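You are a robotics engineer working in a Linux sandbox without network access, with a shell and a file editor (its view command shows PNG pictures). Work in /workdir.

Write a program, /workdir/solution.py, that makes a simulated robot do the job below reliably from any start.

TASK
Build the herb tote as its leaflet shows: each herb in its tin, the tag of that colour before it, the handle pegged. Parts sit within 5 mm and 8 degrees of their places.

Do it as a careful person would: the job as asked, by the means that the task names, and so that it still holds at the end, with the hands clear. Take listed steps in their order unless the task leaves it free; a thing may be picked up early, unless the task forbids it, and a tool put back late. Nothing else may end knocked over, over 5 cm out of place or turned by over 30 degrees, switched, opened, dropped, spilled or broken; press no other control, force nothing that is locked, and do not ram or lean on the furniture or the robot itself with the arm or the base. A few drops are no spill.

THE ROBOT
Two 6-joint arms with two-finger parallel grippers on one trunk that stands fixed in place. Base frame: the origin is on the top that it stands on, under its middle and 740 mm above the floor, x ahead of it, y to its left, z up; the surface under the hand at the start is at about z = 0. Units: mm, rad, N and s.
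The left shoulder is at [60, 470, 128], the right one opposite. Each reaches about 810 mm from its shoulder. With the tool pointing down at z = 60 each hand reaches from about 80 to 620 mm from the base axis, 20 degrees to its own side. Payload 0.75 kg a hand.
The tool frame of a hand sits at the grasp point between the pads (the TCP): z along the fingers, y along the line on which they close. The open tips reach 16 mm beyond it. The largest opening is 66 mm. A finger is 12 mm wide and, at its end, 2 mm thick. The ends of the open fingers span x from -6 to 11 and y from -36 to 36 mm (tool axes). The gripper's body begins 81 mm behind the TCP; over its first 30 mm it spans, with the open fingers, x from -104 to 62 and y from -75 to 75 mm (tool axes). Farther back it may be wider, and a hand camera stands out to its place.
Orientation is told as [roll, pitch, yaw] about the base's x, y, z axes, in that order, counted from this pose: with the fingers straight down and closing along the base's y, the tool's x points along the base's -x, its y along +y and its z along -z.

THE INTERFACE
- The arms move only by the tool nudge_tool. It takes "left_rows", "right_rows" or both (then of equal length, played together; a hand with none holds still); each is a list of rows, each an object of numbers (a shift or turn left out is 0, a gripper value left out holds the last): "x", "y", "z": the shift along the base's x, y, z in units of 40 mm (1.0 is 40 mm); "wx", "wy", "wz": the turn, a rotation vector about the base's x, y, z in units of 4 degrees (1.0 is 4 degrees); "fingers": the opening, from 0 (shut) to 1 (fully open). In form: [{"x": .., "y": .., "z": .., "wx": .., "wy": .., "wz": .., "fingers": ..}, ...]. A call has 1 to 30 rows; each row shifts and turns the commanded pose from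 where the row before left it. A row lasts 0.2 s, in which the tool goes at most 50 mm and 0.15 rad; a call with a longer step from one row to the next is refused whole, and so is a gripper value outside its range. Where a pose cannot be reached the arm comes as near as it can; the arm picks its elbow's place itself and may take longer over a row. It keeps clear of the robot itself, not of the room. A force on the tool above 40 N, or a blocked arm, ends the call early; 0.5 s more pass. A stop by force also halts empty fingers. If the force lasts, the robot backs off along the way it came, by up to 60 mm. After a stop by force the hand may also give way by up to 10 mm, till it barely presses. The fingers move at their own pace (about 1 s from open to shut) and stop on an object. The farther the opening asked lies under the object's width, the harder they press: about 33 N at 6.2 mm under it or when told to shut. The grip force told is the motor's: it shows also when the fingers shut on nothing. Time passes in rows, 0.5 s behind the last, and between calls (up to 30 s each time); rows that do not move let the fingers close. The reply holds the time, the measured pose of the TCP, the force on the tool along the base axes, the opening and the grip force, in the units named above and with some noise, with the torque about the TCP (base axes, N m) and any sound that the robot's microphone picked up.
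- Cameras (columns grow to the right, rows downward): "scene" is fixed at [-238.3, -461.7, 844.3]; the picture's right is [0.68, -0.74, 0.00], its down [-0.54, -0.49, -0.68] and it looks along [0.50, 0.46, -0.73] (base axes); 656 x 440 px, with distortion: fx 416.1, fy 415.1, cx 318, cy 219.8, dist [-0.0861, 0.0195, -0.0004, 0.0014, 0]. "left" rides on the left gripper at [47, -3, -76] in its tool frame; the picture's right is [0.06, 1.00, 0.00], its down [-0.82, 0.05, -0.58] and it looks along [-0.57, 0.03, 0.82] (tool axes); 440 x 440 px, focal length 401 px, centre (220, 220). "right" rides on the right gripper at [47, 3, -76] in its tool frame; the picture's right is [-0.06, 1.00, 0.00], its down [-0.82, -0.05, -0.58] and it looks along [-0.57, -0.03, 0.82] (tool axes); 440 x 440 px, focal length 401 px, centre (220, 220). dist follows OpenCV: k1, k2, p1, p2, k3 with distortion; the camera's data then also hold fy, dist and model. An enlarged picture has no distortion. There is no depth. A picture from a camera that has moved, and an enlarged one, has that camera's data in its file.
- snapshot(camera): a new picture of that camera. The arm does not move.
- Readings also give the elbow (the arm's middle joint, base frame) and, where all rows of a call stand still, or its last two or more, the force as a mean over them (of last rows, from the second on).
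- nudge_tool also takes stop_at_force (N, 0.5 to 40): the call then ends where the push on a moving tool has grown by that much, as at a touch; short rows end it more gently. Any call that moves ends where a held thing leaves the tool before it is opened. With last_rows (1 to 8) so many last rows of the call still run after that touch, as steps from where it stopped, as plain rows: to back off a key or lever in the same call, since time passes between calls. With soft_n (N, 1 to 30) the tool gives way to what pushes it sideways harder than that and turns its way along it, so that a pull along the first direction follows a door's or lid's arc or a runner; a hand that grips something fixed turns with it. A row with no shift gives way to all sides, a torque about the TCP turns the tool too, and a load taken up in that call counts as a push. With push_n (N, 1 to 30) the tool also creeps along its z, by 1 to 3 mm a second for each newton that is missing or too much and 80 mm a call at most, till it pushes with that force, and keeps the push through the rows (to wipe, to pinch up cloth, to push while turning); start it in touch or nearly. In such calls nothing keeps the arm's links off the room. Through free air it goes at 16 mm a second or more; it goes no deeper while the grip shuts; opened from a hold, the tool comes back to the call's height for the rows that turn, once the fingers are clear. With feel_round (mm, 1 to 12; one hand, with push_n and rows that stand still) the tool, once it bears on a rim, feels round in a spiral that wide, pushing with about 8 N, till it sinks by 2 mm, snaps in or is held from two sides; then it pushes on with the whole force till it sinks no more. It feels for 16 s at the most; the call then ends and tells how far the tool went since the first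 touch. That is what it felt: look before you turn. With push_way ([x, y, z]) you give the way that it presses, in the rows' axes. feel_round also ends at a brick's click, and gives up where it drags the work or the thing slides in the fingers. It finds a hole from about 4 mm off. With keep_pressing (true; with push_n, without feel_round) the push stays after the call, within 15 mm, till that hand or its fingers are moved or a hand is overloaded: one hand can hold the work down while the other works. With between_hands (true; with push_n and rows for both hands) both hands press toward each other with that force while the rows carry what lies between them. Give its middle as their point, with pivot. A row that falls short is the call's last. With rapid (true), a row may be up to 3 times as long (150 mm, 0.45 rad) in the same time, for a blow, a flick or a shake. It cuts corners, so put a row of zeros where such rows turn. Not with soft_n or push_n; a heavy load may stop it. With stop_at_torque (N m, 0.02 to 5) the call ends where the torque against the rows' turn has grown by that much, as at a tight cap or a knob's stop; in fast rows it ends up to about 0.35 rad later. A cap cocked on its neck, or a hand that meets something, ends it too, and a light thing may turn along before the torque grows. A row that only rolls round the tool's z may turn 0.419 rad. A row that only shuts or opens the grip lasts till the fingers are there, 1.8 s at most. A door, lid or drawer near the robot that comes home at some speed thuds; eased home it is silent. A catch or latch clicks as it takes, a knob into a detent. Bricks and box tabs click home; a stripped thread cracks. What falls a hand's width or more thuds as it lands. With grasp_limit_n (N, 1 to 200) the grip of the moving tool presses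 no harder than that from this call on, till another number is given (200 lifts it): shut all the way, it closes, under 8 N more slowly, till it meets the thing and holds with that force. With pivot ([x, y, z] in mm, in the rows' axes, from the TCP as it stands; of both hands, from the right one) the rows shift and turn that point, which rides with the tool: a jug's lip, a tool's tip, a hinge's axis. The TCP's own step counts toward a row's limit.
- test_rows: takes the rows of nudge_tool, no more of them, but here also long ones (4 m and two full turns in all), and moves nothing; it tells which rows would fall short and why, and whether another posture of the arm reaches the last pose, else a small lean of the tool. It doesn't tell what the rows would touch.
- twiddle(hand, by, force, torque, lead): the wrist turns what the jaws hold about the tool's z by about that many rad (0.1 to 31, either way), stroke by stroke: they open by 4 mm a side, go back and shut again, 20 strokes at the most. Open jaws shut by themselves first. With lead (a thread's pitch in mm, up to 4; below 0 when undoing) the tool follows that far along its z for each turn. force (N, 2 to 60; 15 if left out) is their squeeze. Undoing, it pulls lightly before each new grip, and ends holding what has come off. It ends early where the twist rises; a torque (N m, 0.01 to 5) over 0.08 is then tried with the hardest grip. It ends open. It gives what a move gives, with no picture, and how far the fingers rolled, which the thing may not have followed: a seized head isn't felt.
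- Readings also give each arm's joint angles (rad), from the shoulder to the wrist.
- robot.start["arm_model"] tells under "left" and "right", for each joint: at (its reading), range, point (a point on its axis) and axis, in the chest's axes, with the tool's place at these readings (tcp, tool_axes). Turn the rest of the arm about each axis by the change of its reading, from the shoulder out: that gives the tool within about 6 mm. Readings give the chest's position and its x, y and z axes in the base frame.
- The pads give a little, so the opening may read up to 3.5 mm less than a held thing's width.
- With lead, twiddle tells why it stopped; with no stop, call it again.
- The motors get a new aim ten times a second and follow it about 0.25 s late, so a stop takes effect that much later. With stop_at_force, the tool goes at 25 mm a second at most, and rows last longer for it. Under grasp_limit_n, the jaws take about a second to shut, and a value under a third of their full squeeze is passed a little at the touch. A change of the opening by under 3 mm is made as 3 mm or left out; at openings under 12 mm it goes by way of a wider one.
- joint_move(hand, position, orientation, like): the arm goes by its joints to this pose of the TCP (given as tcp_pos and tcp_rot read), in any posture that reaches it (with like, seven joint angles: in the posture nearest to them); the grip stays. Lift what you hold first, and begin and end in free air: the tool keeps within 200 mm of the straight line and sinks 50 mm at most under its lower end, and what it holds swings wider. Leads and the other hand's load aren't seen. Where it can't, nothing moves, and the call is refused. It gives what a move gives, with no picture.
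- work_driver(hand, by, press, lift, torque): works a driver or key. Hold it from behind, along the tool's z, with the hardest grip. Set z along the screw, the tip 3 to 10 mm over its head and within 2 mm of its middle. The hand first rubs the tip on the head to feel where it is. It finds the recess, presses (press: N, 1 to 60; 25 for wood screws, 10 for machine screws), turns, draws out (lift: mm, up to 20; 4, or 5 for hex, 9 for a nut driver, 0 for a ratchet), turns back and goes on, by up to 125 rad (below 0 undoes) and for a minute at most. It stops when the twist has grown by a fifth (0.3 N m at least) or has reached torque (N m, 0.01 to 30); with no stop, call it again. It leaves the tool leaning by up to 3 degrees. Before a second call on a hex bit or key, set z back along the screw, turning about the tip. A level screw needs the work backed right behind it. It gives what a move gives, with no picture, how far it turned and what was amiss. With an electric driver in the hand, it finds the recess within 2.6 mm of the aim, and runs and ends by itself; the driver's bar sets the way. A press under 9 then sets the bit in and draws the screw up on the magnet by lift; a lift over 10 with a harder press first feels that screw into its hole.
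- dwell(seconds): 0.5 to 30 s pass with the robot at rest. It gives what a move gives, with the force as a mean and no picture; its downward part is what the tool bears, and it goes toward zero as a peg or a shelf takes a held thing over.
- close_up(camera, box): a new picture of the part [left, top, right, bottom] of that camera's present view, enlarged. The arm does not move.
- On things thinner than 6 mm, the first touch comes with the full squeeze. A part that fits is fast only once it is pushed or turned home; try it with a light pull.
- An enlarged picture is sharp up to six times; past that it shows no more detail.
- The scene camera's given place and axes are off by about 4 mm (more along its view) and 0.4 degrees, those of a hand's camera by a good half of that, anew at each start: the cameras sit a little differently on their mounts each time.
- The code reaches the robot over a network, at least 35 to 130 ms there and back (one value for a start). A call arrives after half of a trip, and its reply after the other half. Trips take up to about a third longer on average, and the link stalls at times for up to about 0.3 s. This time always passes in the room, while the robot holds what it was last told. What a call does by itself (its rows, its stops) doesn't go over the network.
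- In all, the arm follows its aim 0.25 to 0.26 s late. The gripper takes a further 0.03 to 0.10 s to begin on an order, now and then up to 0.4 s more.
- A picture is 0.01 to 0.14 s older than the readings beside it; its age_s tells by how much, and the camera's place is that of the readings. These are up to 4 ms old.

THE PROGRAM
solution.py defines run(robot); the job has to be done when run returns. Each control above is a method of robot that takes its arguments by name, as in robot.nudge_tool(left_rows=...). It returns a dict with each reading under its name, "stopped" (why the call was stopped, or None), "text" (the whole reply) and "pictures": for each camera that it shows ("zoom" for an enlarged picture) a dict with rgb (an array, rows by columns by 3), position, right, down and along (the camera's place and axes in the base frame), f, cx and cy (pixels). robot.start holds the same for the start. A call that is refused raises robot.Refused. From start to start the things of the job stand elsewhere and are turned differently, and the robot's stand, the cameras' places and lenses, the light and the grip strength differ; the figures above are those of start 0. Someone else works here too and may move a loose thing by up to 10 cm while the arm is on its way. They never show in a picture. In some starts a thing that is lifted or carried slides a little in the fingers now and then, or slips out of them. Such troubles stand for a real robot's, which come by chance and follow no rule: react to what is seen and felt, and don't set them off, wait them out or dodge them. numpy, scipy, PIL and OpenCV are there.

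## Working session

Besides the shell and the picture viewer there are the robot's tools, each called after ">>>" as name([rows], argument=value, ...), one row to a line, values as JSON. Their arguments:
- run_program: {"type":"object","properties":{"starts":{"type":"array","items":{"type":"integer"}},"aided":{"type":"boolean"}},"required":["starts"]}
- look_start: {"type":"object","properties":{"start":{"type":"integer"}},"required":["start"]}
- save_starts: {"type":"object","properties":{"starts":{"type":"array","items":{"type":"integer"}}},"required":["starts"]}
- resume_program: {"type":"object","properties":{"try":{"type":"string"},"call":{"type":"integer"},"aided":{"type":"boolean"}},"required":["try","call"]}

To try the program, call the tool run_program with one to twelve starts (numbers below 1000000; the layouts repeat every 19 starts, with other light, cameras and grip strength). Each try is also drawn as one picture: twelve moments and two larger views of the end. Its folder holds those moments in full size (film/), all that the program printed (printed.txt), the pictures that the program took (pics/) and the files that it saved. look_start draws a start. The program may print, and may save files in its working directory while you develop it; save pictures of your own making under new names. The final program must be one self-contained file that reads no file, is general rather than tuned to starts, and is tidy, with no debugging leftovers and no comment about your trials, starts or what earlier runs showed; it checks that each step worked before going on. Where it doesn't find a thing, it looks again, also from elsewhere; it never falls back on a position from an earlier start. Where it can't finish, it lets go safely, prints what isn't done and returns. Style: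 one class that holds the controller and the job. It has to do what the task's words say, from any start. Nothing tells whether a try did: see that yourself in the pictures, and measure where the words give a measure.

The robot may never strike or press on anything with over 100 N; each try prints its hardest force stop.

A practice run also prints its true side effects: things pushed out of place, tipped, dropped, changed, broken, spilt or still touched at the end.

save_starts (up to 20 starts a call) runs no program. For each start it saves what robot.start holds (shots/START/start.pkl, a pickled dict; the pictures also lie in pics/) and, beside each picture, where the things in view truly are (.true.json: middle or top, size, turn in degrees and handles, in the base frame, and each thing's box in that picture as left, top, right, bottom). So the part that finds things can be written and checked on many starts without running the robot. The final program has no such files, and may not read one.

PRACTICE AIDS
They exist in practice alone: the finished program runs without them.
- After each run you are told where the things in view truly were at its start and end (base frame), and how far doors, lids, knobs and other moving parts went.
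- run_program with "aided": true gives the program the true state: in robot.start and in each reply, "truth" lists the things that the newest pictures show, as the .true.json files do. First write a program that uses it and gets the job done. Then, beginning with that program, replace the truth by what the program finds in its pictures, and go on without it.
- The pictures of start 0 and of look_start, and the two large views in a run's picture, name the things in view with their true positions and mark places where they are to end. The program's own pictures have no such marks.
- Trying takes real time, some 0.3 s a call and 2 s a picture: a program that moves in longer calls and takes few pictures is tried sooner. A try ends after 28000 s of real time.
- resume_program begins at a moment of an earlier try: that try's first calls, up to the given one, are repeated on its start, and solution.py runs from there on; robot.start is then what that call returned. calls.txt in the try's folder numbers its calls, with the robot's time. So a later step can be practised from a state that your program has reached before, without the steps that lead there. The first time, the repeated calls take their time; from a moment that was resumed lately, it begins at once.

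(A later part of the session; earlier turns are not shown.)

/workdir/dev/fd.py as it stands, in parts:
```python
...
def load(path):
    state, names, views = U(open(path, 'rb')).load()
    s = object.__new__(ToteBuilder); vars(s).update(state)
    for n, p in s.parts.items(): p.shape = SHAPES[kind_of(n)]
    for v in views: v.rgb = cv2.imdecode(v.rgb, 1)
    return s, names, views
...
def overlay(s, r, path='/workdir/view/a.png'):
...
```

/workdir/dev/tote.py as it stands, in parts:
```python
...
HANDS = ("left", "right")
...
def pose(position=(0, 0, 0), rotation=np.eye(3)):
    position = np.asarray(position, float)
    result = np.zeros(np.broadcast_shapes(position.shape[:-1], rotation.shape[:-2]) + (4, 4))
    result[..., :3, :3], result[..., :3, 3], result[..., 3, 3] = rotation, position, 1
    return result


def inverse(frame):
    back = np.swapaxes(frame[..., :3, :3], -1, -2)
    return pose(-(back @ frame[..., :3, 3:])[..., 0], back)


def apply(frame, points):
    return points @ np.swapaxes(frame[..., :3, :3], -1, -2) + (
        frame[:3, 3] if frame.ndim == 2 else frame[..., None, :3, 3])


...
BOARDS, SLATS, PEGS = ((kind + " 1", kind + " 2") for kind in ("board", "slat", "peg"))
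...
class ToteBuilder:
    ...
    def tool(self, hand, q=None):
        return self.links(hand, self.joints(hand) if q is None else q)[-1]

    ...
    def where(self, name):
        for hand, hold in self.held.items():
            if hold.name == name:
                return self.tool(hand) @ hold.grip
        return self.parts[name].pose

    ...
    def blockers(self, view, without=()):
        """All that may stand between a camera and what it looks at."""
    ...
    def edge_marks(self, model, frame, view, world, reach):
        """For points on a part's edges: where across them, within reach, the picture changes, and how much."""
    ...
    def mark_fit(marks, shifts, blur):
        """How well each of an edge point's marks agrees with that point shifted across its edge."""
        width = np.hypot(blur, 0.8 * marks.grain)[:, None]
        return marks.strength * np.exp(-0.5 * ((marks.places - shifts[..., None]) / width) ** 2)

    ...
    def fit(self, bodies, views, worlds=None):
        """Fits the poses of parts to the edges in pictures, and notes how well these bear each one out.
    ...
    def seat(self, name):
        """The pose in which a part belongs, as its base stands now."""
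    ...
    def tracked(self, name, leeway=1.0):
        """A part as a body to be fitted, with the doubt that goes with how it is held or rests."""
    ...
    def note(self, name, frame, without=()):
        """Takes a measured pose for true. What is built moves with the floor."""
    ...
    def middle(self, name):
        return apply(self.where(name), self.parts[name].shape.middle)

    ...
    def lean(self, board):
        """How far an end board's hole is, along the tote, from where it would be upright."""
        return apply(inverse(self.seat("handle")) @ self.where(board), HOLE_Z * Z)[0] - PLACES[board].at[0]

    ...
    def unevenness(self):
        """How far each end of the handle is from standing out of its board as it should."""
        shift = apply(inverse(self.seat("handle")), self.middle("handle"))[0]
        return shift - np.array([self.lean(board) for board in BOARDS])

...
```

```bash
cd /workdir; cat src/19_places.py src/15_parts.py
```

```text
# -------------------------------------------------------------------- the leaflet

def stage(spots, mouths, end, hover, back=Z, start=np.eye(4), board=None):
    """A straight push, against the direction `back`, of a part whose spots have to fit into openings.

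    Distances count from the pose `start`: the part waits at `hover`, meets an opening at each mouth and stops at `end`.
    An opening in an end board gives way, as that board can lean.
    """
    return Record(spots=np.array(spots, float), mouths=mouths, end=end, hover=hover, back=back, start=start, board=board)


def way_in(stages, cost=0.0):
    moves = [each.start @ pose(distance * each.back) for each in stages
             for distance in (each.hover, each.mouths[0], (each.mouths[0] + each.end) / 2, each.end)]
    return Record(stages=stages, moves=np.array([pose(35 * Z) @ moves[0]] + moves), cost=cost)


def lowering(spots, mouths, drops):
    """The ways of a part that goes straight down and may be let go at any of these heights."""
    return [way_in([stage(spots, mouths, drop, mouths[0] + HOVER)], 0.15 * (drop - drops[0])) for drop in drops]


def threading(end):
    """The handle goes slanted over one board into the other's hole, is levelled, and is drawn back into the first."""
    hole = pose((end * SLOT_X, 0, 1.25))
    slanted = hole @ pose(rotation=about(Y, end * SLANT)) @ pose(-end * SLOT_X * X)
    return way_in([stage([end * 182 * X], (38.5,), -50, 50, -end * X, slanted, BOARDS[end > 0]),
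                   stage([-end * 182 * X, end * 100 * X], (38.5,), 0, 50, end * X, pose(1.25 * Z), BOARDS[end < 0])])


def fitting(base, at, play, turns, ways, feature=(0, 0, 0)):
    """Where a part belongs: at a spot of its base, or midway between the same feature of two bases.

    It has so much play there, and looks the same after any of the turns.
    """
    return Record(base=base, at=np.array(at, float), play=play, turns=pose(rotation=turns), ways=ways,
                  feature=np.array(feature, float))


SLANT, STROKES = 0.125, (9, -9, 8, -7, 4, -2, 0)  # how the handle is tilted to thread it, and worked to centre it
PEG_HOLES = np.outer((-PEG_X, PEG_X), X)
ONE_WAY, TWO_WAYS, ANY_WAY = (about(Z, np.arange(count) * 2 * np.pi / count) for count in (1, 2, 24))
BOARDS, SLATS, PEGS = ((kind + " 1", kind + " 2") for kind in ("board", "slat", "peg"))
TINS, TAGS = (tuple(colour + kind for colour in COLOURS) for kind in (" tin", " tag"))
STEPS = (("holder",), BOARDS, TINS, HERBS, SLATS, TAGS, ("handle", PEGS[0], "handle", PEGS[1]))
PLACES = {"holder": fitting(("floor",), DECK * Z, 1, TWO_WAYS, lowering(box((-120, 120), (-41, 41), (0,)), (22,), (0, 3)))}
for name, x in zip(BOARDS, (-SLOT_X, SLOT_X)):
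    PLACES[name] = fitting(("floor",), (x, 0, DECK), 0.5, TWO_WAYS, lowering([-25 * Y, 25 * Y], (22,), (0,)))
for name, x in zip(TINS, TIN_X):
    PLACES[name] = fitting(("holder",), x * X, 1.5, ANY_WAY, lowering([0 * Z], (16,), (0, 6)))
for name, tin in zip(HERBS, TINS):
    PLACES[name] = fitting((tin,), 4 * Z, 1.5, ANY_WAY, lowering([0 * Z], (76,), (20, 26, 34, 44)))
for name, y in zip(SLATS, (SLAT_Y, -SLAT_Y)):
    PLACES[name] = fitting(BOARDS, -12 * Z, 0.5, TWO_WAYS,
                           lowering([(x, 0, 8) for x in (-SLOT_X, SLOT_X)], (32.5, 20.5), (0, 8, 14)), (0, y, NOTCH_Z))
for name, x in zip(TAGS, TIN_X):
    PLACES[name] = fitting(("slat 2",), (x, -5.25, 32.2), 1.2, ONE_WAY, lowering([(0, 5, -10)], (21, 13), (0, 5)))
PLACES["handle"] = fitting(BOARDS, -1.25 * Z, 0.8, np.vstack([TWO_WAYS, TWO_WAYS @ about(X, np.pi)]),
                           [threading(-1), threading(1)], HOLE_Z * Z)
for name, x in zip(PEGS, (-PEG_X, PEG_X)):
    PLACES[name] = fitting(("handle",), (x, 0, -15), 0.6, ANY_WAY, lowering([0 * Z], (22,), (0, 5, 10, 14)))
SEARCH_ORDER = BOARDS + SLATS + ("holder", "handle", "stand", "rack", "rail") + TINS + HERBS + TAGS + PEGS

# -------------------------------------------------------------------- the parts

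def depth_in(solids, points):
    """How deep points lie in a set of solids; negative outside."""
    return -np.min([(points @ solid.planes[:, :3].T + solid.planes[:, 3]).max(-1) for solid in solids], axis=0)


def creases(solids, spacing, least):
    """Points and directions along those edges that remain when solids are joined; at least so many to an edge."""
    rows, turn = [], (np.arange(24) + 0.5) * np.pi / 12
    for a, b in np.concatenate([solid.ridges for solid in solids]):
        along, count = unit(b - a), max(least, round(np.linalg.norm(b - a) / spacing))
        across = unit(np.cross(along, np.eye(3)[np.abs(along).argmin()]))
        points = a + np.outer((np.arange(count) + 0.5) / count, b - a)
        inside = (depth_in(solids, points[:, None] + 0.5 * about(along, turn) @ across) > 0).mean(1)
        rows += [np.r_[point, along] for point in points[(np.abs(inside - 0.5) > 0.1) & (inside < 0.95)]]
    rows = np.array(rows)
    return rows[np.unique(rows[:, :3].round(), axis=0, return_index=True)[1]]


def circle(radius, z, x=0.0, count=24):
    points = ring(radius, 0, count)
    return np.hstack([points + (x, 0, z), np.cross(Z, points) / radius])


def shape(colours, rests, pieces, circles=(), outline=(), spacing=6.0, least=1, block=False):
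    """A part's model: convex solids, sharp edges, and the (z, radius) outline of a round one.

    Each of its rests is a rotation vector, a height above the table, and the level at which it shows best.
    """
    solids, corners = [convex(piece) for piece in pieces], np.vstack(pieces)
    middle, size = (corners.min(0) + corners.max(0)) / 2, np.ptp(corners, axis=0)
    edged = [convex(corners)] if block else solids
    core = middle + size * np.random.default_rng(0).uniform(-0.5, 0.5, (1500, 3))
    return Record(colours=colours.split(), rests=rests, solids=solids, corners=corners, middle=middle, size=size,
                  dots=dots_on(edged, 9.0), core=core[depth_in(solids, core) > 0][:150],
                  outline=np.reshape(outline, (-1, 2)), bulk=gather([(None, np.eye(4), solid) for solid in solids]),
                  edges=np.vstack(([] if len(outline) else [creases(edged, spacing, least)]) + list(circles)))


def both(piece, axis):
    return [piece, piece * (1 - 2 * axis)]


def slab(half, *corners):
    """A prism, 2 * half thick along x, from its (y, z) corners."""
    return np.array([(x, y, z) for x in (-half, half) for y, z in corners], float)


def web(x):
    """The holder's wood between two holes."""
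    wedge = np.vstack([box((x - half, x + half), (y,), (0, 16)) for half, y in ((3.75, 9), (22, 28))])
    return [np.clip(piece, -131.5, 131.5) for piece in both(wedge, Y) + [box((x - 3.75, x + 3.75), (-9, 9), (0, 16))]]


def plug(colours, top, radius):
    """A herb: its root ball, and its leaves as an upright ellipsoid."""
    cuts = [(76 + (top - 76) * height, radius * width) for height, width in ((0, 0.8), (0.4, 1), (0.6, 1), (0.85, 0.75), (1, 0.3))]
    leaves = [drum(lower, low, high, upper) for (low, lower), (high, upper) in zip(cuts, cuts[1:])]
    return shape("soil " + colours, [(UPRIGHT, 0, 70)] + lying(Y, 22), [drum(19, 0, 76, 22)] + leaves,
                 [circle(19, 0)], np.linspace((5, 19.2), (70, 21.8), 14))


def lying(axis, level):
    return [(side * np.pi / 2 * axis, 0, level) for side in (1, -1)]


def kind_of(name):
    return name.rstrip(" 12")


UPRIGHT, TAG_THICKNESS = 0 * Z, 3.0
SLOT_X, SLAT_Y, TIN_X, PEG_X = 151.5, 43.0, (-96.0, -32.0, 32.0, 96.0), 167.5
DECK, NOTCH_Z, HOLE_Z = 14.0, 53.5, 193.25
COLOURS, HERBS = ("blue", "pink", "yellow", "white"), ("basil", "sage", "chives", "parsley")
SHAPES = {
    "floor": shape("pine", [(UPRIGHT, 0, 30)],
                   [box((-158, 158), (-42, 42), (0, DECK))] + both(box((-170, 170), (42, 50), (0, 36)), Y)
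                   + both(box((158, 170), (-42, 42), (0, 36)), X) + both(box((133, 145), (-42, 42), (DECK, 36)), X)),
    "holder": shape("brown", [(UPRIGHT, 0, 14)], both(box((-131.5, 131.5), (28, 41), (0, 16)), Y)
                    + [piece for x in range(-128, 129, 64) for piece in web(x)],
                    [circle(28.25, 16, x) for x in TIN_X], block=True),
    "board": shape("green", [(UPRIGHT, 5, 60)] + lying(Y, 10),
                   [box((-6, 6), (-41, 41), (0, 24)), box((-6, 6), (-56, 56), (24, NOTCH_Z)),
                             box((-6, 6), (-38.5, 38.5), (NOTCH_Z, 74)),
                             slab(6, (-34, 74), (34, 74), (21.2, 185), (-21.2, 185)),
                             slab(6, (-21, 201.5), (21, 201.5), (21, 212), (13, 220), (-13, 220), (-21, 212))]
                   + both(box((-6, 6), (47.5, 56), (NOTCH_Z, 74)), Y) + both(box((-6, 6), (10, 21), (185, 201.5)), Y)),
    "slat": shape("pine", [(UPRIGHT, 5, 34)] + lying(X, 7),
                  [box((-172, 172), (-4, 4), (12, 34)), box((-145, 145), (-4, 4), (0, 12))]
                  + both(box((159, 172), (-4, 4), (0, 12)), X), least=4),
    "handle": shape("brown", [(UPRIGHT, 19, 31), (UPRIGHT, 0, 12), (np.pi / 2 * X, 0, 16)],
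                    [box((-184, 184), (-9, 9), (-7, 7))],
                    [circle(4.4, z, x, 20) for x in (-PEG_X, PEG_X) for z in (-7, 7)], least=11),
    "peg": shape("red", [(UPRIGHT, 0, 30), (np.pi * X, 0, 14)] + lying(1.1 * Y, 7),
                 [drum(3.45, 0, 22), drum(7, 22, 37), drum(7, 37, 40, 5)],
                 [circle(1.8, 0, count=6), circle(6.9, 22, count=16), circle(5, 40, count=16)],
                 [(z, 3.45) for z in range(5, 21, 2)] + [(z, 7) for z in range(23, 37, 2)]),
    "stand": shape("brown pine", [(UPRIGHT, 0, 24)], [box((-100, 100), (-52, 52), (0, 26))]),
    "rail": shape("brown", [(UPRIGHT, 0, 6)], [box((-125, 125), (-20, 20), (0, 7)), box((-125, 125), (-4, 4), (7, 33))]),
    "rack": shape("brown", [(UPRIGHT, 0, 6)], [box((-100, 100), (-56, 56), (0, 5))] + both(box((85, 100), (-56, 56), (5, 19)), X)),
    "basil": plug("basil", 126, 23.5), "sage": plug("sage", 132, 23),
    "chives": plug("chives blossom", 148, 21.5), "parsley": plug("parsley", 124, 24.5)}
for colour in COLOURS:
    shades = "yellow lemon" if colour == "yellow" else colour
    SHAPES[colour + " tin"] = shape(shades, [(UPRIGHT, 0, 14), (np.pi / 2 * Y, 0, 30)], [drum(26.5, 0, 80)], [circle(26, 0), circle(26.3, 77.3), circle(25.3, 80)],
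                                    [(z, 26) for z in range(6, 76, 5)])
    SHAPES[colour + " tag"] = shape(shades, [(-2.3 * X, 0, 18)],
                                    [box((-22, 22), (-TAG_THICKNESS, 0), (-19, 19)), box((-12, 12), (0, 13), (1.8, 4.8)),
                                     box((-12, 12), (10.5, 13), (-11, 1.8))], spacing=3.0)
```

```bash
cd /workdir; cat src/40_fit.py; cat dev/fd.py; cat dev/f4.py
```

```text
    # ---------------------------------------------------------------- measuring parts by their edges

    def blockers(self, view, without=()):
        """All that may stand between a camera and what it looks at."""
        arms = [entry for hand in HANDS
                for entry in self.arm_solids(hand, self.motors(hand, view.told[hand]) + self.offset[hand],
                                             view.width[hand])]
        world = gather(arms + self.fixed_solids() + self.part_solids(without) + [("room", np.eye(4), self.leaflet)])
        world.planes[(world.planes @ np.r_[view.pose[:3, 3], 1]).max(1) < 12, :, 3] = 1e6
        return world

    def tones(self, view):
        """The picture as logarithms of brightness and of two colour ratios."""
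        if not hasattr(view, "tones"):
            view.tones = cv2.transform(np.log(view.rgb * self.gain[view.camera] + np.float32(12)),
                                       np.array([[0.25, 0.5, 0.25], [1, -1, 0], [0, -1, 1]]))
        return view.tones

    @staticmethod
    def edges_of(model, frame, eye):
        """Points on a part's edges and outline as seen from an eye, and the edges' directions."""
        local = apply(inverse(frame), eye)
        edges, (z, radius) = [model.edges], model.outline.T
        for side in (1, -1):
            angle = np.arctan2(local[1], local[0]) + side * np.arccos(np.minimum(radius / np.hypot(*local[:2]), 1))
            edges.append(np.c_[radius * np.cos(angle), radius * np.sin(angle), z, np.outer(np.ones(len(z)), Z)])
        edges = np.vstack(edges)
        return apply(frame, edges[:, :3]), edges[:, 3:] @ frame[:3, :3].T

    def edges_seen(self, model, frame, view, world):
        """The points on a part's edges that a view shows, with the directions along and across the edges."""
        eye = view.pose[:3, 3]
        points, along = self.edges_of(model, frame, eye)
        pixels, sight = self.project(view, points), points - eye
        across = np.cross(unit(sight), along)
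        seen = np.flatnonzero(((pixels > 3) & (pixels < view.size - 4)).all(1)
                              & (np.linalg.norm(across, axis=1) > 0.15) & (sight @ view.pose[:3, 2] > 40))
        if len(seen):
            seen = seen[~hidden(model.bulk, apply(inverse(frame), eye), apply(inverse(frame), points[seen]),
                                1.2 if len(model.outline) else 0.3)]
            seen = seen[~hidden(world, eye, points[seen], 0.3)]
        return points[seen], along[seen], unit(across[seen])

    def edge_marks(self, model, frame, view, world, reach):
        """For points on a part's edges: where across them, within reach, the picture changes, and how much."""
        points, along, across = self.edges_seen(model, frame, view, world)
        if len(points) < 4:
            return None
        sight = points - view.pose[:3, 3]
        grain = np.median(np.linalg.norm(sight, axis=1)) / view.focal
        step = max(reach / 24, 0.5 * grain)
        half = max(round(reach / step), 4) + 3
        offsets = np.arange(-half, half + 1) * step
        picture = cv2.GaussianBlur(self.tones(view), (0, 0), max(0.6, 0.8 * step / grain))
        spots = self.project(view, points[:, None, None] + offsets[:, None, None] * across[:, None, None]
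                             + np.array([[-1.2], [0], [1.2]]) * along[:, None, None]).astype(np.float32)
        profile = cv2.remap(picture, spots.reshape(len(points), -1, 2), None, cv2.INTER_LINEAR,
                            borderMode=cv2.BORDER_REPLICATE).reshape(len(points), -1, 3, 3).mean(2)
        change = np.linalg.norm((profile[:, 4:] - profile[:, :-4]) * (1, 1.3, 1.3), axis=-1)
        before, here, after = change[:, :-2], change[:, 1:-1], change[:, 2:]
        strength = np.where((here > before) & (here >= after), here ** 2 / (here ** 2 + 0.06 ** 2), 0)
        strength *= np.sqrt(here / (here + 0.15))
        places = offsets[3:-3] + step * (after - before) / np.maximum(2 * (2 * here - before - after), 1e-6)
        best = np.argsort(-strength, axis=1)[:, :6]
        return Record(points=points, across=across, grain=np.full(len(points), grain),
                      places=np.take_along_axis(places, best, 1), strength=np.take_along_axis(strength, best, 1),
                      turns=np.cross(sight, across) @ view.pose[:3, :2])

    @staticmethod
    def mark_fit(marks, shifts, blur):
        """How well each of an edge point's marks agrees with that point shifted across its edge."""
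        width = np.hypot(blur, 0.8 * marks.grain)[:, None]
        return marks.strength * np.exp(-0.5 * ((marks.places - shifts[..., None]) / width) ** 2)

    def best_shift(self, marks, slopes, reach, caution):
        """Tries many poses, given in units of their doubt, for the one that meets the most edges."""
        chosen = self.random.permutation(len(slopes))[:500]
        marks, slopes = chosen_rows(marks, chosen), slopes[chosen]
        grid = np.linspace(-1.5 * reach, 1.5 * reach, 121)
        tries = self.random.normal(size=(2000, slopes.shape[1])) * np.linspace(0, 1.3, 2000)[:, None]
        scale = np.sqrt((slopes ** 2).mean(0)) + 1e-6
        for blur in np.geomspace(max(reach / 7, 0.7), 0.7, 4):
            table = self.mark_fit(marks, grid[:, None], blur).max(-1)
            table[[0, -1]] = table.mean(0)
            cells = np.clip((tries @ slopes.T - grid[0]) / (grid[1] - grid[0]) + 0.5, 0, 120).astype(np.int16)
            score = table[cells, np.arange(len(slopes))].mean(1) - caution * (tries ** 2).sum(1)
            leaders = tries[np.argsort(-score)[:30]]
            shake = self.random.normal(size=(900, len(scale))) * np.minimum(0.45 * blur / scale, 0.5)
            tries = np.vstack([leaders, np.tile(leaders, (30, 1)) + shake])
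        return leaders[0]

    def fit(self, bodies, views, worlds=None):
        """Fits the poses of parts to the edges in pictures, and notes how well these bear each one out.

        A body has a model, a pose, a name, and its doubt: a pivot and a 6 x 6 matrix of likely steps about it.
        """
        worlds = worlds or [[self.blockers(view, [body.name]) for view in views] for body in bodies]
        count, views = 6 * len(bodies), [Record(**{**vars(view), "tones": self.tones(view)}) for view in views]
        starts, eyes = [body.pose for body in bodies], [view.pose for view in views]
        values, mixed = np.zeros(count + 2 * len(views)), len({view.camera for view in views}) > 1
        wobble = [np.hypot(AIM_DOUBT, mixed * 1.2 / np.linalg.norm(eye[:3, 3] - bodies[0].pivot)) for eye in eyes]
        for stage in range(3):
            found, searches = [], []
            for b, body in enumerate(bodies):
                turns = skew(apply(body.pose, body.model.corners) - body.pivot) @ body.doubt[3:]
                sweep = np.linalg.norm(body.doubt[:3]) + 0.7 * np.linalg.norm(turns, axis=(1, 2)).mean()
                reach = np.clip(1.5 * sweep, 4, 25) if stage == 0 else 4.0 - stage
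                for v, view in enumerate(views):
                    marks = self.edge_marks(body.model, body.pose, view, worlds[b][v], reach)
                    if marks:
                        marks.slopes = np.zeros((len(marks.points), len(values)))
                        marks.slopes[:, 6 * b:6 * b + 6] = np.c_[
                            marks.across, np.cross(marks.points - body.pivot, marks.across)] @ body.doubt
                        marks.slopes[:, count + 2 * v:count + 2 * v + 2] = -wobble[v] * marks.turns
                        marks.view, marks.body = np.full((2, len(marks.points)), [[v], [b]])
                        found.append(marks)
                body.support, body.seen = 0.0, 0
                searches.append((slice(6 * b, 6 * b + 6), reach, 0.003))
            if not found:
                return None
            marks, origin = joined(found), values * (stage > 0)
            aims = [(slice(k, k + 2), 4.0, 0.015) for k in range(count, len(values), 2) if mixed and len(views) < 15]
            for columns, reach, caution in aims * (len(bodies) > 1) + searches + aims if stage == 0 else ():
                own, values[columns] = chosen_rows(marks, marks.slopes[:, columns].any(1)), 0
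                if len(own.points):
                    own.places = own.places - (own.slopes @ values)[:, None]
                    values[columns] = self.best_shift(own, own.slopes[:, columns], reach, caution + 1.5 / len(own.points))
            for blur in ((1.2, 0.9), (0.9, 0.7, 0.5, 0.5), (0.5, 0.4, 0.4))[stage]:
                agreement = self.mark_fit(marks, marks.slopes @ (values - origin), blur)
                wanted = np.take_along_axis(marks.places, agreement.argmax(1)[:, None], 1)[:, 0]
                weighted = marks.slopes.T * agreement.max(1) / (0.7 ** 2 + (2 * marks.grain) ** 2)
                certainty = weighted @ marks.slopes + np.eye(len(values))
                values = np.linalg.solve(certainty, weighted @ (wanted + marks.slopes @ origin))
            for b, body in enumerate(bodies):
                body.pose = moved(pose(body.pivot), body.doubt @ values[6 * b:6 * b + 6]) @ pose(-body.pivot) @ starts[b]
            for v, view in enumerate(views):
                view.pose = eyes[v] @ pose(rotation=spin(np.r_[wobble[v] * values[count + 2 * v:][:2], 0]))
        agreement = self.mark_fit(marks, marks.slopes @ (values - origin), 0.5).max(1)
        for b, body in enumerate(bodies):
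            if (marks.body == b).any():
                body.support, body.seen = agreement[marks.body == b].mean(), (marks.body == b).sum()
        return Record(marks=marks, views=views, agreement=agreement, covariance=np.linalg.inv(certainty))
"""Offline replays of dumped measurements."""
import sys, pickle, glob, os, json, copy
sys.path.insert(0, '/workdir/dev')
import tote; from tote import *
sys.modules['solution'] = tote
np.set_printoptions(precision=1, suppress=True, linewidth=200)
class U(pickle.Unpickler):
    def find_class(s, m, n):
        try: return super().find_class(m, n)
        except Exception: return getattr(tote, n)
def load(path):
    state, names, views = U(open(path, 'rb')).load()
    s = object.__new__(ToteBuilder); vars(s).update(state)
    for n, p in s.parts.items(): p.shape = SHAPES[kind_of(n)]
    for v in views: v.rgb = cv2.imdecode(v.rgb, 1)
    return s, names, views
def from_pics(s, run, calls):
    p = sorted(glob.glob(f'/workdir/runs/{run}/pics/*zoom.png'), key=lambda f: int(os.path.basename(f).split('_')[0]))
    c = [int(l.split()[0]) for l in open(f'/workdir/runs/{run}/calls.txt') if 'close_up' in l]
    m = dict(zip(c[-len(p):], p)); pics = []
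    for call, cam in calls:
        j = json.load(open(m[call][:-3] + 'json')); j['rgb'] = cv2.imread(m[call])[..., ::-1]; pics.append((cam, j))
        if cam in HANDS: s.told[cam] = s.given_pose(j) @ inverse(s.given_mount[cam]); s.read[cam] = s.motors(cam, s.told[cam])
    return [s.view_of(cam, j) for cam, j in pics]
def overlay(s, r, path='/workdir/view/a.png'):
    ims = []
    for k, v in enumerate(r.views):
        sc = 440 / v.rgb.shape[0]; im = cv2.resize(v.rgb[..., ::-1], None, fx=sc, fy=sc); m = r.marks.view == k
        for p, a in zip((s.project(v, r.marks.points[m]) + .5) * sc, r.agreement[m]): cv2.circle(im, (int(p[0]), int(p[1])), 1, (0, 255, 0) if a > .3 else (0, 0, 255), -1)
        ims.append(im)
    im = np.hstack(ims)
    if path: cv2.imwrite(path, im)
    return im
def ends(s, frame=None):
    e = apply(inverse(s.seat('handle')) @ (s.where('handle') if frame is None else frame), PEG_HOLES); return e[np.argsort(e[:, 0])]
"""f4.py GLOB name : how often measure comes back to the best solution from disturbed starts (old and new)."""
from fd import *
import time, tote_old
class Old(tote_old.ToteBuilder): pass
def one(cls, path, seed, scale):
    s, names, views = load(path); s.__class__ = cls
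    s.random = np.random.default_rng(seed); b = s.tracked(names[0])
    if seed:
        d = b.doubt @ (np.clip(s.random.normal(size=6), -1.8, 1.8) * scale)
        s.note(names[0], moved(pose(b.pivot), d) @ pose(-b.pivot) @ b.pose)
    t = time.process_time(); ok = names[0] in s.measure(names, views); t = time.process_time() - t
    n = names[0]; c = s.parts[n].shape.corners
    base = PLACES[n].base if n in PLACES and set(PLACES[n].base) <= set(names) else None
    spots = np.array([[0, 0, c[:, 2].min()], [0, 0, c[:, 2].max()]]) if len(s.parts[n].shape.outline) else np.array([[c[:, 0].min(), 0, 0], [c[:, 0].max(), 0, 0]])
    w = apply(s.where(n), spots)
    v = [x for x in views if x.camera != 'scene'] or views
    px = [s.project(x, w) for x in views]; vis = np.sum([((p > 0) & (p < x.size)).all(1) for p, x in zip(px, views)], 0) >= min(2, len(views))
    s.__class__ = ToteBuilder; b = s.tracked(n, 0.3); bs = [b] + [s.tracked(m, .3) for m in names[1:]]; s.fit(bs, views)
    return ok, w, vis, b.seen * (b.support - .3), t
if __name__ == '__main__':
    tot = {c: [0, 0, 0] for c in ('old', 'new')}; classes = {'old': Old, 'new': ToteBuilder}
    if os.environ.get('NEW'): classes.pop('old')
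    files = sorted(glob.glob('/workdir/runs/' + sys.argv[1] + '.pkl')); files = [f for f in files if sys.argv[2] in U(open(f, 'rb')).load()[1][0]][int(os.environ.get('OFF', 0))::int(os.environ.get('STEP', 1))]
    for f in files:
        res = {c: [one(k, f, seed, 1.0) for seed in range(4)] for c, k in classes.items()}
        ref = max(sum(res.values(), []), key=lambda r: r[3]); line = ''; bad = 0
        for c, rs in res.items():
            e = [np.linalg.norm(r[1] - ref[1], axis=1)[ref[2]].max(initial=0) for r in rs]
            tot[c][0] += sum(x > 2.2 for x in e); tot[c][1] += len(e); tot[c][2] += sum(r[4] for r in rs)
            line += f' {c} ' + ' '.join(f'{x:.1f}{"" if r[0] else "!"}({r[3] - ref[3]:.0f})' if x > 2.2 or not r[0] else '.' for x, r in zip(e, rs)); bad += c == 'new' and max(e) > 2.2
        if bad: print(f[14:-4].replace('/dumps', ''), round(ref[3]), line, flush=True)
    print(tot)
```

```bash
cd /workdir/dev; cat > f5.py <<'EOF'
"""f5.py RUN N.. : lengthwise profile of the handle in dumps"""
from fd import *
def profile(s, name, views):
    b = s.tracked(name); shifts = np.arange(-8, 8.1, 1); out = []
    for v in views:
        w = s.blockers(v, [name]); row = []
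        for t in shifts:
            m = s.edge_marks(b.model, b.pose @ pose(t * X), v, w, 2)
            if m is None: row.append(0); continue
            k = np.abs(m.across @ b.pose[:3, 0]) > 0.3
            row.append(s.mark_fit(m, np.zeros(len(k)), 0.5).max(1)[k].sum())
        out.append(row)
    return np.array(out)
if __name__ == '__main__':
    for n in sys.argv[2:]:
        s, names, views = load(f'/workdir/runs/{sys.argv[1]}/dumps/{int(n):03d}.pkl')
        bs = [s.tracked(m) for m in names]; r = s.fit(bs, views)
        for b in bs: s.note(b.name, b.pose, names)
        print(n, names, 'uneven', s.unevenness(), 'x along seat', (s.where('handle')[:3, 0] @ s.seat('handle')[:3, 0]).round())
        p = profile(s, 'handle', r.views)
        for v, row in zip(r.views, p): print(f'{v.camera:6s} {np.linalg.norm(v.pose[:3,3]-s.middle("handle"))/v.focal:.2f}', row.round().astype(int))
        print('sum        ', p.sum(0).round().astype(int))
        overlay(s, r)
EOF
ls ../runs/023_start21/dumps | tail -12 | tr '\n' ' '; OMP_NUM_THREADS=1 python3 f5.py 023_start21 66 76 85 87; ls ../runs/023_start21 ../runs/023_start21/film
```

```text
065.pkl 066.pkl 067.pkl 070.pkl 072.pkl 074.pkl 076.pkl 078.pkl 082.pkl 084.pkl 085.pkl 087.pkl 66 ['handle', 'board 1', 'board 2', 'floor'] uneven [3.  2.2] x along seat 1.0
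scene  0.69 [ 2  2  2  2  1  2  6 14 18 13  7  7 10 10 11  9  9]
left   0.35 [0 0 0 0 0 0 0 0 0 0 0 0 0 0 0 0 0]
right  0.89 [19 16 16 16 16 17 24 33 39 35 28 17 14 14 15 15 17]
left   0.95 [ 9  8  9 10 10 18 23 32 41 34 29 25 20 14 10  9 11]
sum         [30 27 27 28 28 37 53 78 98 82 64 49 44 38 35 33 37]
76 ['handle', 'board 1', 'board 2', 'floor'] uneven [2.7 2.6] x along seat 1.0
scene  0.68 [ 3  2  2  1  1  2  7 14 17 11  7  7  9 11 13 12  9]
left   0.36 [0 0 0 0 0 0 0 0 0 0 0 0 0 0 0 0 0]
right  0.89 [19 23 28 26 22 19 20 27 34 29 25 30 31 24 27 28 25]
right  1.07 [12 14 16 11  8  7 12 25 35 27 15 13 11  9  9 14 17]
sum         [34 40 46 39 31 28 39 66 85 67 48 50 51 44 48 54 52]
85 ['handle', 'board 1', 'board 2', 'floor'] uneven [ 0.5 -0.3] x along seat 1.0
scene  0.69 [ 2  2  2  2  1  3  8 13 15 12  8  7  8  9 10 12 11]
left   0.25 [0 0 0 0 0 0 0 0 0 0 0 0 0 0 0 0 0]
right  0.81 [ 5  6  8 10 13 16 15 18 11  5  5  5  5  5  8  7  9]
right  1.03 [16 15 18 20 17 13 23 35 44 34 21 17 12 10  9  9  9]
right  0.95 [14 19 23 20 18 19 22 29 45 46 30 27 27 29 30 28 29]
sum         [ 37  42  50  51  49  51  68  96 115  97  64  56  52  53  58  57  58]
87 ['handle', 'board 1', 'board 2', 'floor'] uneven [2.9 2.2] x along seat 1.0
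scene  0.69 [ 3  3  2  2  1  3  7 15 18 12  6  8 12 15 10  7 10]
left   0.36 [0 0 0 0 0 0 0 0 0 0 0 0 0 0 0 0 0]
right  0.96 [15 16 18 17 17 20 22 32 49 42 33 30 30 31 33 27 25]
right  0.98 [13  9 10 11  9  8  9 19 23 13  8 11 12 12  7  6  6]
sum         [32 28 29 30 27 30 38 66 90 67 47 48 54 58 50 40 41]
../runs/023_start21:
calls.txt
ck_board_1.pkl
ck_board_2.pkl
ck_slat_1.pkl
ck_slat_2.pkl
ck_stock.pkl
dbg
dumps
film
film.png
log.txt
pics
printed.txt
solution.py

../runs/023_start21/film:
00_0s.png
01_46s.png
02_89s.png
03_164s.png
04_243s.png
05_366s.png
06_508s.png
07_705s.png
08_914s.png
09_1128s.png
10_1318s.png
11_1534s.png
```

View /workdir/view/a.png

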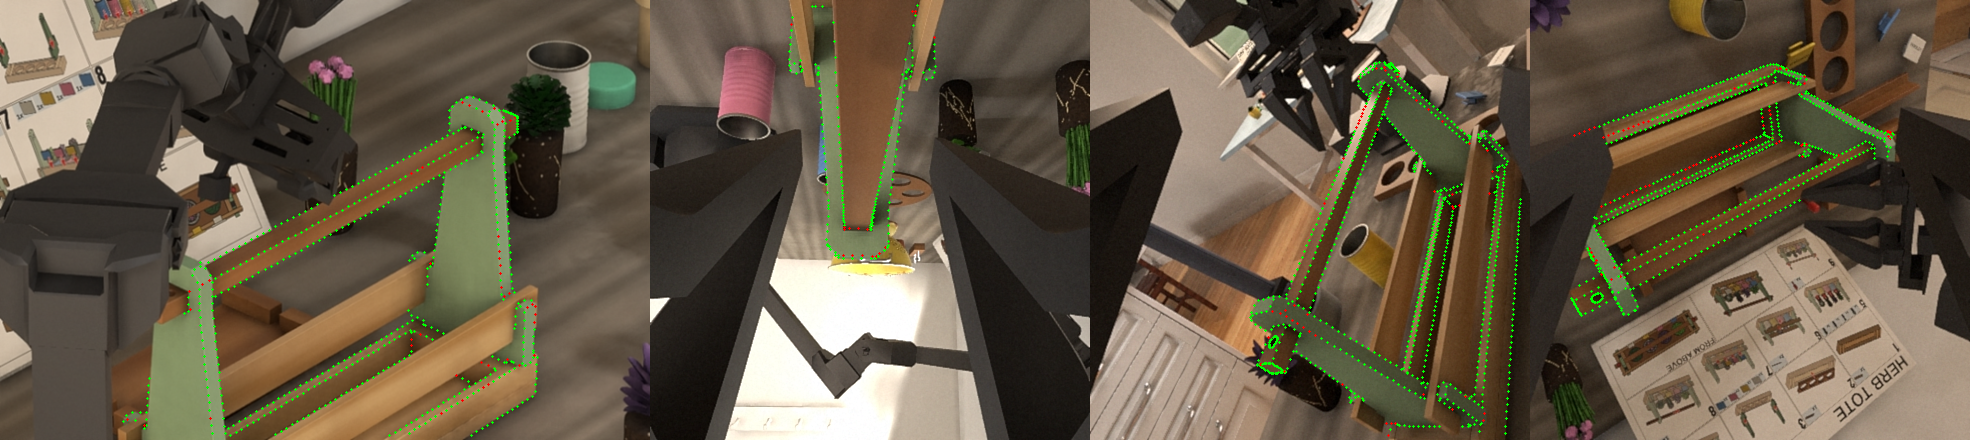

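```bash
cd /workdir; cat src/20_arm.py; sed -n 803,810p runs/023_start21/calls.txt | cut -c1-300
```

```text
class ToteBuilder:
    """The controller and the job."""

    def __init__(self, robot):
        self.robot = robot
        self.random = np.random.default_rng(0)
        self.offset = {hand: np.zeros(6) for hand in HANDS}
        self.shift = {hand: np.zeros(3) for hand in HANDS}
        self.shoulder = dict(SHOULDER)
        self.told, self.read, self.width, self.aim = {}, {}, {}, {}
        self.take_readings(robot.start)
        self.way = {hand: np.zeros(6) for hand in HANDS}
        for hand in HANDS:
            self.aim[hand] = self.read[hand] + self.lead(hand, self.read[hand], np.zeros(6))
        self.parts, self.held, self.troubles, self.room, self.built = {}, {}, {}, [], []
        self.given_mount = {"scene": np.eye(4)}
        for hand in HANDS:
            self.given_mount[hand] = inverse(self.tool(hand)) @ self.given_pose(robot.start["pictures"][hand])
        self.mount = dict(self.given_mount)
        self.lens = {camera: robot.start["pictures"][camera] for camera in self.mount}

    # ---------------------------------------------------------------- kinematics

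    def links(self, hand, q):
        """The frames of turret, upper arm, forearm, wrist fork, wrist and tool."""
        shifts = (self.shoulder[hand], 0 * Z, UPPER_ARM, FOREARM * Z, 0 * Z, HAND_LENGTH * Z)
        frames = []
        for index, (shift, axis) in enumerate(zip(shifts, (Z, Y, Y, Z, Y, Z))):
            joint = pose(shift, about(axis, q[..., index]))
            frames.append(frames[-1] @ joint if frames else joint)
        return frames

    def tool(self, hand, q=None):
        return self.links(hand, self.joints(hand) if q is None else q)[-1]

    def motors(self, hand, told):
        return self.solve(hand, pose(self.shift[hand] + self.shoulder[hand] - SHOULDER[hand]) @ told)

    def joints(self, hand):
        return self.read[hand] + self.offset[hand]

    def solve(self, hand, tool):
        """The joint angles for tool poses; a pose beyond reach gives a stretched arm."""
        wrist = tool[..., :3, 3] - HAND_LENGTH * tool[..., :3, 2] - self.shoulder[hand]
        upper, crook = np.linalg.norm(UPPER_ARM), np.arctan2(UPPER_ARM[0], UPPER_ARM[2])
        cosine = ((wrist ** 2).sum(-1) - upper ** 2 - FOREARM ** 2) / (2 * upper * FOREARM)
        bend = np.arccos(np.clip(cosine, -1, 1))
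        turret = np.arctan2(wrist[..., 1], wrist[..., 0])
        lean = np.arctan2(np.hypot(wrist[..., 0], wrist[..., 1]), wrist[..., 2])
        lean = lean - np.arctan2(FOREARM * np.sin(bend), upper + FOREARM * np.cos(bend))
        rest = about(Y, -lean - bend) @ about(Z, -turret) @ tool[..., :3, :3]
        return np.stack([turret, lean - crook, bend + crook,
                         np.arctan2(rest[..., 1, 2], rest[..., 0, 2]),
                         np.arccos(np.clip(rest[..., 2, 2], -1, 1)),
                         np.arctan2(rest[..., 2, 1], -rest[..., 2, 0])], -1)

    def leeway(self, hand, q):
        """How far the joints are from their nearest limit, or the wrist from the turret's axis; negative beyond it."""
        read, lean = q - self.offset[hand], q[..., 1]
        outreach = UPPER_ARM[0] * np.cos(lean) + UPPER_ARM[2] * np.sin(lean) + FOREARM * np.sin(lean + q[..., 2])
        return np.minimum(np.minimum(read - JOINT_LOW, JOINT_HIGH - read).min(-1), (outreach - 80) / 400)

    def jacobian(self, hand, q, point):
        frames = self.links(hand, q)
        axes = np.array([frame[:3, k] for frame, k in zip(frames, (2, 1, 1, 2, 1, 2))])
        origins = np.array([frame[:3, 3] for frame in frames])
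        return np.hstack([np.cross(axes, point - origins), axes]).T

    def lead(self, hand, q, way):
        """By how much the aim has to lead the joints while they move that way."""
        frames = self.links(hand, q)
        elbow, wrist, tool = frames[2][..., :3, 3], frames[3][..., :3, 3], frames[5]
        masses = ((0.8, 0.3 * SHOULDER[hand] + 0.7 * elbow, 1), (0.32, 0.67 * elbow + 0.33 * wrist, 2),
                  (0.41, 0.2 * elbow + 0.8 * wrist, 3),
                  (0.9, wrist + 85 * tool[..., :3, 2] - 12 * tool[..., :3, 0], 5))
        load = np.zeros(q.shape)
        for joint, (frame, k) in enumerate(zip(frames, (2, 1, 1, 2, 1, 2))):
            moment = sum(mass * (at - frame[..., :3, 3]) for mass, at, last in masses if last >= joint)
            load[..., joint] = 9.81e-3 * (moment[..., 0] * frame[..., 1, k] - moment[..., 1] * frame[..., 0, k])
        return SAG * load + way * (PLAY + PLAY_GAIN * np.abs(load))

    # ---------------------------------------------------------------- motion

    def call(self, name, **arguments):
        reply = getattr(self.robot, name)(**arguments)
        if "left_tcp_pos" in reply:
            self.take_readings(reply)
        return reply

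    def take_readings(self, reply):
        for hand in HANDS:
            turn = Rotation.from_euler("xyz", reply[hand + "_tcp_rot"]).as_matrix() @ np.diag([-1, 1, -1])
            self.told[hand] = pose(reply[hand + "_tcp_pos"], turn)
            self.read[hand] = self.motors(hand, self.told[hand])
            self.width[hand] = reply[hand + "_gripper_width"]

    def send(self, hand, aims):
        """Plays a list of joint aims as rows. Tells whether all of them ran."""
        start = self.aim[hand]
        chain = [start]
        for aim in aims:
            step = step_between(*self.tool(hand, np.array([chain[-1], aim])))
            count = int(max(np.linalg.norm(step[:3]) / 46, np.linalg.norm(step[3:]) / 0.14)) + 1
            chain += list(np.linspace(chain[-1], aim, count + 1)[1:])
        tools = self.tool(hand, np.array(chain))
        steps = step_between(tools[:-1], tools[1:]) / np.repeat([40, np.radians(4)], 3)
        rows = [dict(zip(("x", "y", "z", "wx", "wy", "wz"), step.tolist())) for step in steps]
        for first in range(0, len(rows), 30):
            reply = self.call("nudge_tool", **{hand + "_rows": rows[first:first + 30]})
            if reply["stopped"] or "reach" in reply["text"]:
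                self.aim[hand] = self.read[hand].copy()
                return False
        self.aim[hand] = chain[-1]
        return True

    def follow(self, hand, path, pace=36.0, learn=0.6):
        """Moves along joint waypoints, at most `pace` mm a row, making up for sag and friction."""
        points = np.vstack([self.joints(hand), path])
        steps = np.diff(points, axis=0)
        lengths = np.abs(steps) @ SWING
        lengths = np.maximum(lengths, 260 * np.abs(steps).max(1)) / pace
        marks = np.r_[0, np.cumsum(lengths + 1e-9)]
        count = int(np.ceil(marks[-1] * 1.2))
        share = np.arange(1, count + 1) / count
        along = marks[-1] * (share - 0.06 * np.sin(2 * np.pi * share))
        wanted = np.stack([np.interp(along, marks, points[:, j]) for j in range(6)], 1) - self.offset[hand]
        leads = [self.lead(hand, wanted, way) for way in (-1, 1)]
        at, aim, way, driven, aims = self.read[hand], self.aim[hand], self.way[hand], np.zeros(6, bool), []
        for q, down, up in zip(wanted, *leads):
            moving = np.abs(q - at) > 1.5e-4
            way, at = np.where(moving, np.sign(q - at), way), np.where(moving, q, at)
            aim, driven = np.where(moving, q + np.where(way > 0, up, down), aim), driven | moving
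            aims.append(aim)
        if not self.send(hand, aims + aims[-1:]):
            return False
        self.way[hand] = way
        now = self.read[hand]
        self.aim[hand] = aim + learn * driven * (now + self.lead(hand, now, way) - aim)
        return True

    def settle(self, hand, goal, points, within=0.6, tries=6, loose=0 * Z):
        """Brings points of the tool to where they are at a goal pose, moving only joints worth their friction."""
        point, squash = apply(goal, points.mean(0)), np.eye(3) - 0.85 * np.outer(loose, loose)
        levers = np.vstack([squash @ np.c_[np.eye(3), -skew(arm)] for arm in apply(goal, points) - point])
        weight = np.linalg.cholesky(levers.T @ levers / len(points) + np.diag(np.repeat([0, 200], 3))).T
        for attempt in range(tries + 1):
            q = self.joints(hand)
            error = weight @ step_between(self.tool(hand) @ pose(points.mean(0)), goal @ pose(points.mean(0)))
            if np.linalg.norm(error) < within or attempt == tries or (attempt > 1 and np.linalg.norm(error) > 5):
                break
            jacobian = weight @ self.jacobian(hand, q, point)
            reach = np.linalg.norm(jacobian, axis=0)
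            best, change = error @ error, None
            for chosen in map(np.array, itertools.product((False, True), repeat=6)):
                used = jacobian * chosen
                step = np.linalg.solve(used.T @ used + np.eye(6), used.T @ error)
                doubt = chosen * reach * np.where(step * self.way[hand] > 0, 1.0e-3, 1.4e-3)
                cost = np.sum((used @ step - error) ** 2) + doubt @ doubt
                if cost < best - 1e-9:
                    best, change = cost, step
            if change is None or not self.follow(hand, [q + change]):
                break
        return np.linalg.norm(error)

    def line(self, hand, start, end, spacing=8.0):
        """Joint waypoints along the straight way between two tool poses."""
        step = step_between(start, end)
        count = int(max(np.linalg.norm(step[:3]), 150 * np.linalg.norm(step[3:])) / spacing) + 1
        return self.solve(hand, moved(start, np.arange(1, count + 1)[:, None] / count * step))

    def glide(self, hand, goal, pace=14.0, learn=0.6):
        """Goes straight to a tool pose. The other hand makes way if it is empty."""
        path, other = self.line(hand, self.tool(hand), goal), gather(self.arm_solids(OTHER[hand]))
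        if self.clearance(hand, path, other, hand_balls(self.width[hand], self.load(hand))).min() < 14:
            self.rest(OTHER[hand])
        return self.follow(hand, path, pace, learn)

    def set_fingers(self, hand, opening, squeeze=200):
        """Opens or shuts a hand; with that many newtons at most."""
        if abs(min(opening, FULL_OPENING) - self.width[hand]) > 2:
            rows = [{"fingers": float(min(opening / FULL_OPENING, 1))}, {}, {}]
            self.call("nudge_tool", **{hand + "_rows": rows}, grasp_limit_n=squeeze)

    def relax(self, hand):
        """Takes the strain out of the joints, so that the arm neither presses nor springs away."""
        self.send(hand, [self.read[hand] + self.lead(hand, self.read[hand], np.zeros(6))] * 2)

803 1516.3 s nudge_tool
804 1516.4 s close_up
805 1519.9 s nudge_tool
806 1521.3 s nudge_tool
807 1523.5 s nudge_tool
808 1523.5 s close_up
809 1523.6 s close_up
810 1523.7 s close_up
```

```bash
cd /workdir/dev; cat > f6.py <<'EOF'
from fd import *
for n in sys.argv[2:]:
    s, names, views = load(f'/workdir/runs/{sys.argv[1]}/dumps/{int(n):03d}.pkl')
    if len(names) < 3: continue
    h0 = apply(inverse(s.seat('handle')), s.middle('handle'))[0]
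    for _ in range(2):
        bs = [s.tracked(m) for m in names]; r = s.fit(bs, views)
        for b in bs: s.note(b.name, b.pose, names)
    seat = inverse(s.seat('handle'))
    print(n, list(s.held), f'h0 {h0:.1f} h', apply(seat, s.middle('handle')), 'lean', np.array([s.lean(b) for b in BOARDS]), 'tool', [apply(seat @ s.tool(h), 11 * Z) for h in HANDS])
EOF
OMP_NUM_THREADS=1 python3 f6.py 023_start21 61 63 65 66 70 72 74 76 82 84 85 87; ls ../runs/023_start25/dumps | tail -14 | tr '\n' ' '; OMP_NUM_THREADS=1 python3 f6.py 023_start25 $(ls ../runs/023_start25/dumps | tail -14 | sed 's/.pkl//;s/^0*//')
```

```text
61 ['left'] h0 -0.4 h [-2.8 -0.3  2.9] lean [-1.  -1.8] tool [array([1.5, 0.4, 4.8]), array([244.2, 240.2,  85.9])]
63 ['left'] h0 1.1 h [0.3 0.4 1.6] lean [1.7 2.2] tool [array([6.3, 1.3, 3.2]), array([ 111.7, -202.2,  214.8])]
65 ['left'] h0 1.4 h [2.1 0.3 1.8] lean [1.7 2.5] tool [array([8. , 1.5, 3.6]), array([232.2, 204.1,  77.2])]
66 [] h0 0.7 h [2.9 0.8 1.5] lean [-0.1  0.7] tool [array([-187.1,  120.9,  261.4]), array([232.2, 206. ,  77.9])]
70 ['left'] h0 4.0 h [3.1 1.4 1.2] lean [-1.2 -0.4] tool [array([5.8, 1.9, 3.7]), array([301.2, 272.4,  11.1])]
72 ['left'] h0 1.1 h [1.2 0.8 0.3] lean [-0.4  0.1] tool [array([4. , 1.6, 2.5]), array([ 142.8, -217.4,  333.8])]
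74 ['left'] h0 0.8 h [0.7 0.1 1.5] lean [-0.8 -0.1] tool [array([3.8, 1.1, 3.6]), array([233.2, 256. ,  52.8])]
76 [] h0 1.1 h [2.1 0.8 1. ] lean [-0.6 -0.5] tool [array([-23.8,   3.2,  43.7]), array([  82.4, -225.2,  235.3])]
82 ['left'] h0 3.0 h [ 2.4 -0.2  1.3] lean [-0.5 -0.5] tool [array([4.6, 0.1, 2. ]), array([ 236. , -177.8,  118.9])]
84 ['left'] h0 1.1 h [0.2 0.3 2.2] lean [-2.5 -1. ] tool [array([3.5, 1.3, 2.5]), array([345.5, 212.7,  31.1])]
85 ['left'] h0 0.7 h [ 1.7 -0.2  1.5] lean [1.2 2.1] tool [array([4. , 0.8, 1.3]), array([222.6, 241.9, 144.5])]
87 [] h0 1.6 h [2.2 0.1 1.3] lean [-0.7  0.1] tool [array([-25.2,   0.8,  40. ]), array([ 126.5, -198.3,  217.5])]
068.pkl 069.pkl 070.pkl 071.pkl 073.pkl 076.pkl 077.pkl 079.pkl 080.pkl 082.pkl 085.pkl 086.pkl 087.pkl 089.pkl 68 ['right'] h0 4.4 h [ 4.4 -0.8  2.1] lean [ 0.5 -0. ] tool [array([-230.9, -171. ,  147.6]), array([ 4.7, -0.5,  3.5])]
69 ['right'] h0 -0.2 h [ 1.2 -0.3  1.9] lean [ 4.8 -0.2] tool [array([-277.4,  207.1,  151.4]), array([0.6, 0.3, 3.2])]
70 ['right'] h0 0.4 h [0.2 0.3 1.8] lean [ 0.6 -2.2] tool [array([-166.4, -232. ,  240.4]), array([0.3, 1.1, 3.6])]
71 [] h0 1.9 h [ 2.3 -0.5  1.7] lean [-0.2 -3.9] tool [array([-254.7,  184.6,   96.7]), array([29.3,  0.9, 45.7])]
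76 ['left'] h0 3.7 h [2.5 0.5 1. ] lean [-0.5 -3.8] tool [array([5.7, 0.3, 2.3]), array([ 232.4, -115.9,  383.4])]
77 ['left'] h0 1.3 h [ 2.9 -0.1  1.7] lean [0.6 1.2] tool [array([ 4.2, -0.3,  2.7]), array([  89.5, -270.8,  260.2])]
79 ['left'] h0 2.0 h [-0.1  0.1  1.7] lean [-0.6 -1.8] tool [array([ 2.9, -0. ,  2.8]), array([242.6, 187.8, 160.8])]
80 [] h0 0.0 h [0.9 0.  1.1] lean [-0.2 -3. ] tool [array([-210.6,  228.1,   31.6]), array([241. , 189.4, 158.6])]
85 ['left'] h0 2.4 h [0.9 0.8 0.3] lean [-0.2 -2.3] tool [array([ 4.3,  0.8, -0. ]), array([  20.7, -232.6,  210.2])]
86 ['left'] h0 -0.4 h [ 0.6 -0.1  2.2] lean [-2.2  0.1] tool [array([ 3.4, -0.6,  2.5]), array([295.8, 276.2,  19.1])]
87 ['left'] h0 1.3 h [-1.1  0.7  1.4] lean [-0.4  0.1] tool [array([3.2, 0.2, 1.9]), array([  62.4, -166.4,  287.2])]
89 [] h0 0.3 h [2.3 0.2 1.3] lean [-0.3  0.2] tool [array([-266.8,  233.1,  160.7]), array([  62.5, -164.8,  289.6])]
```

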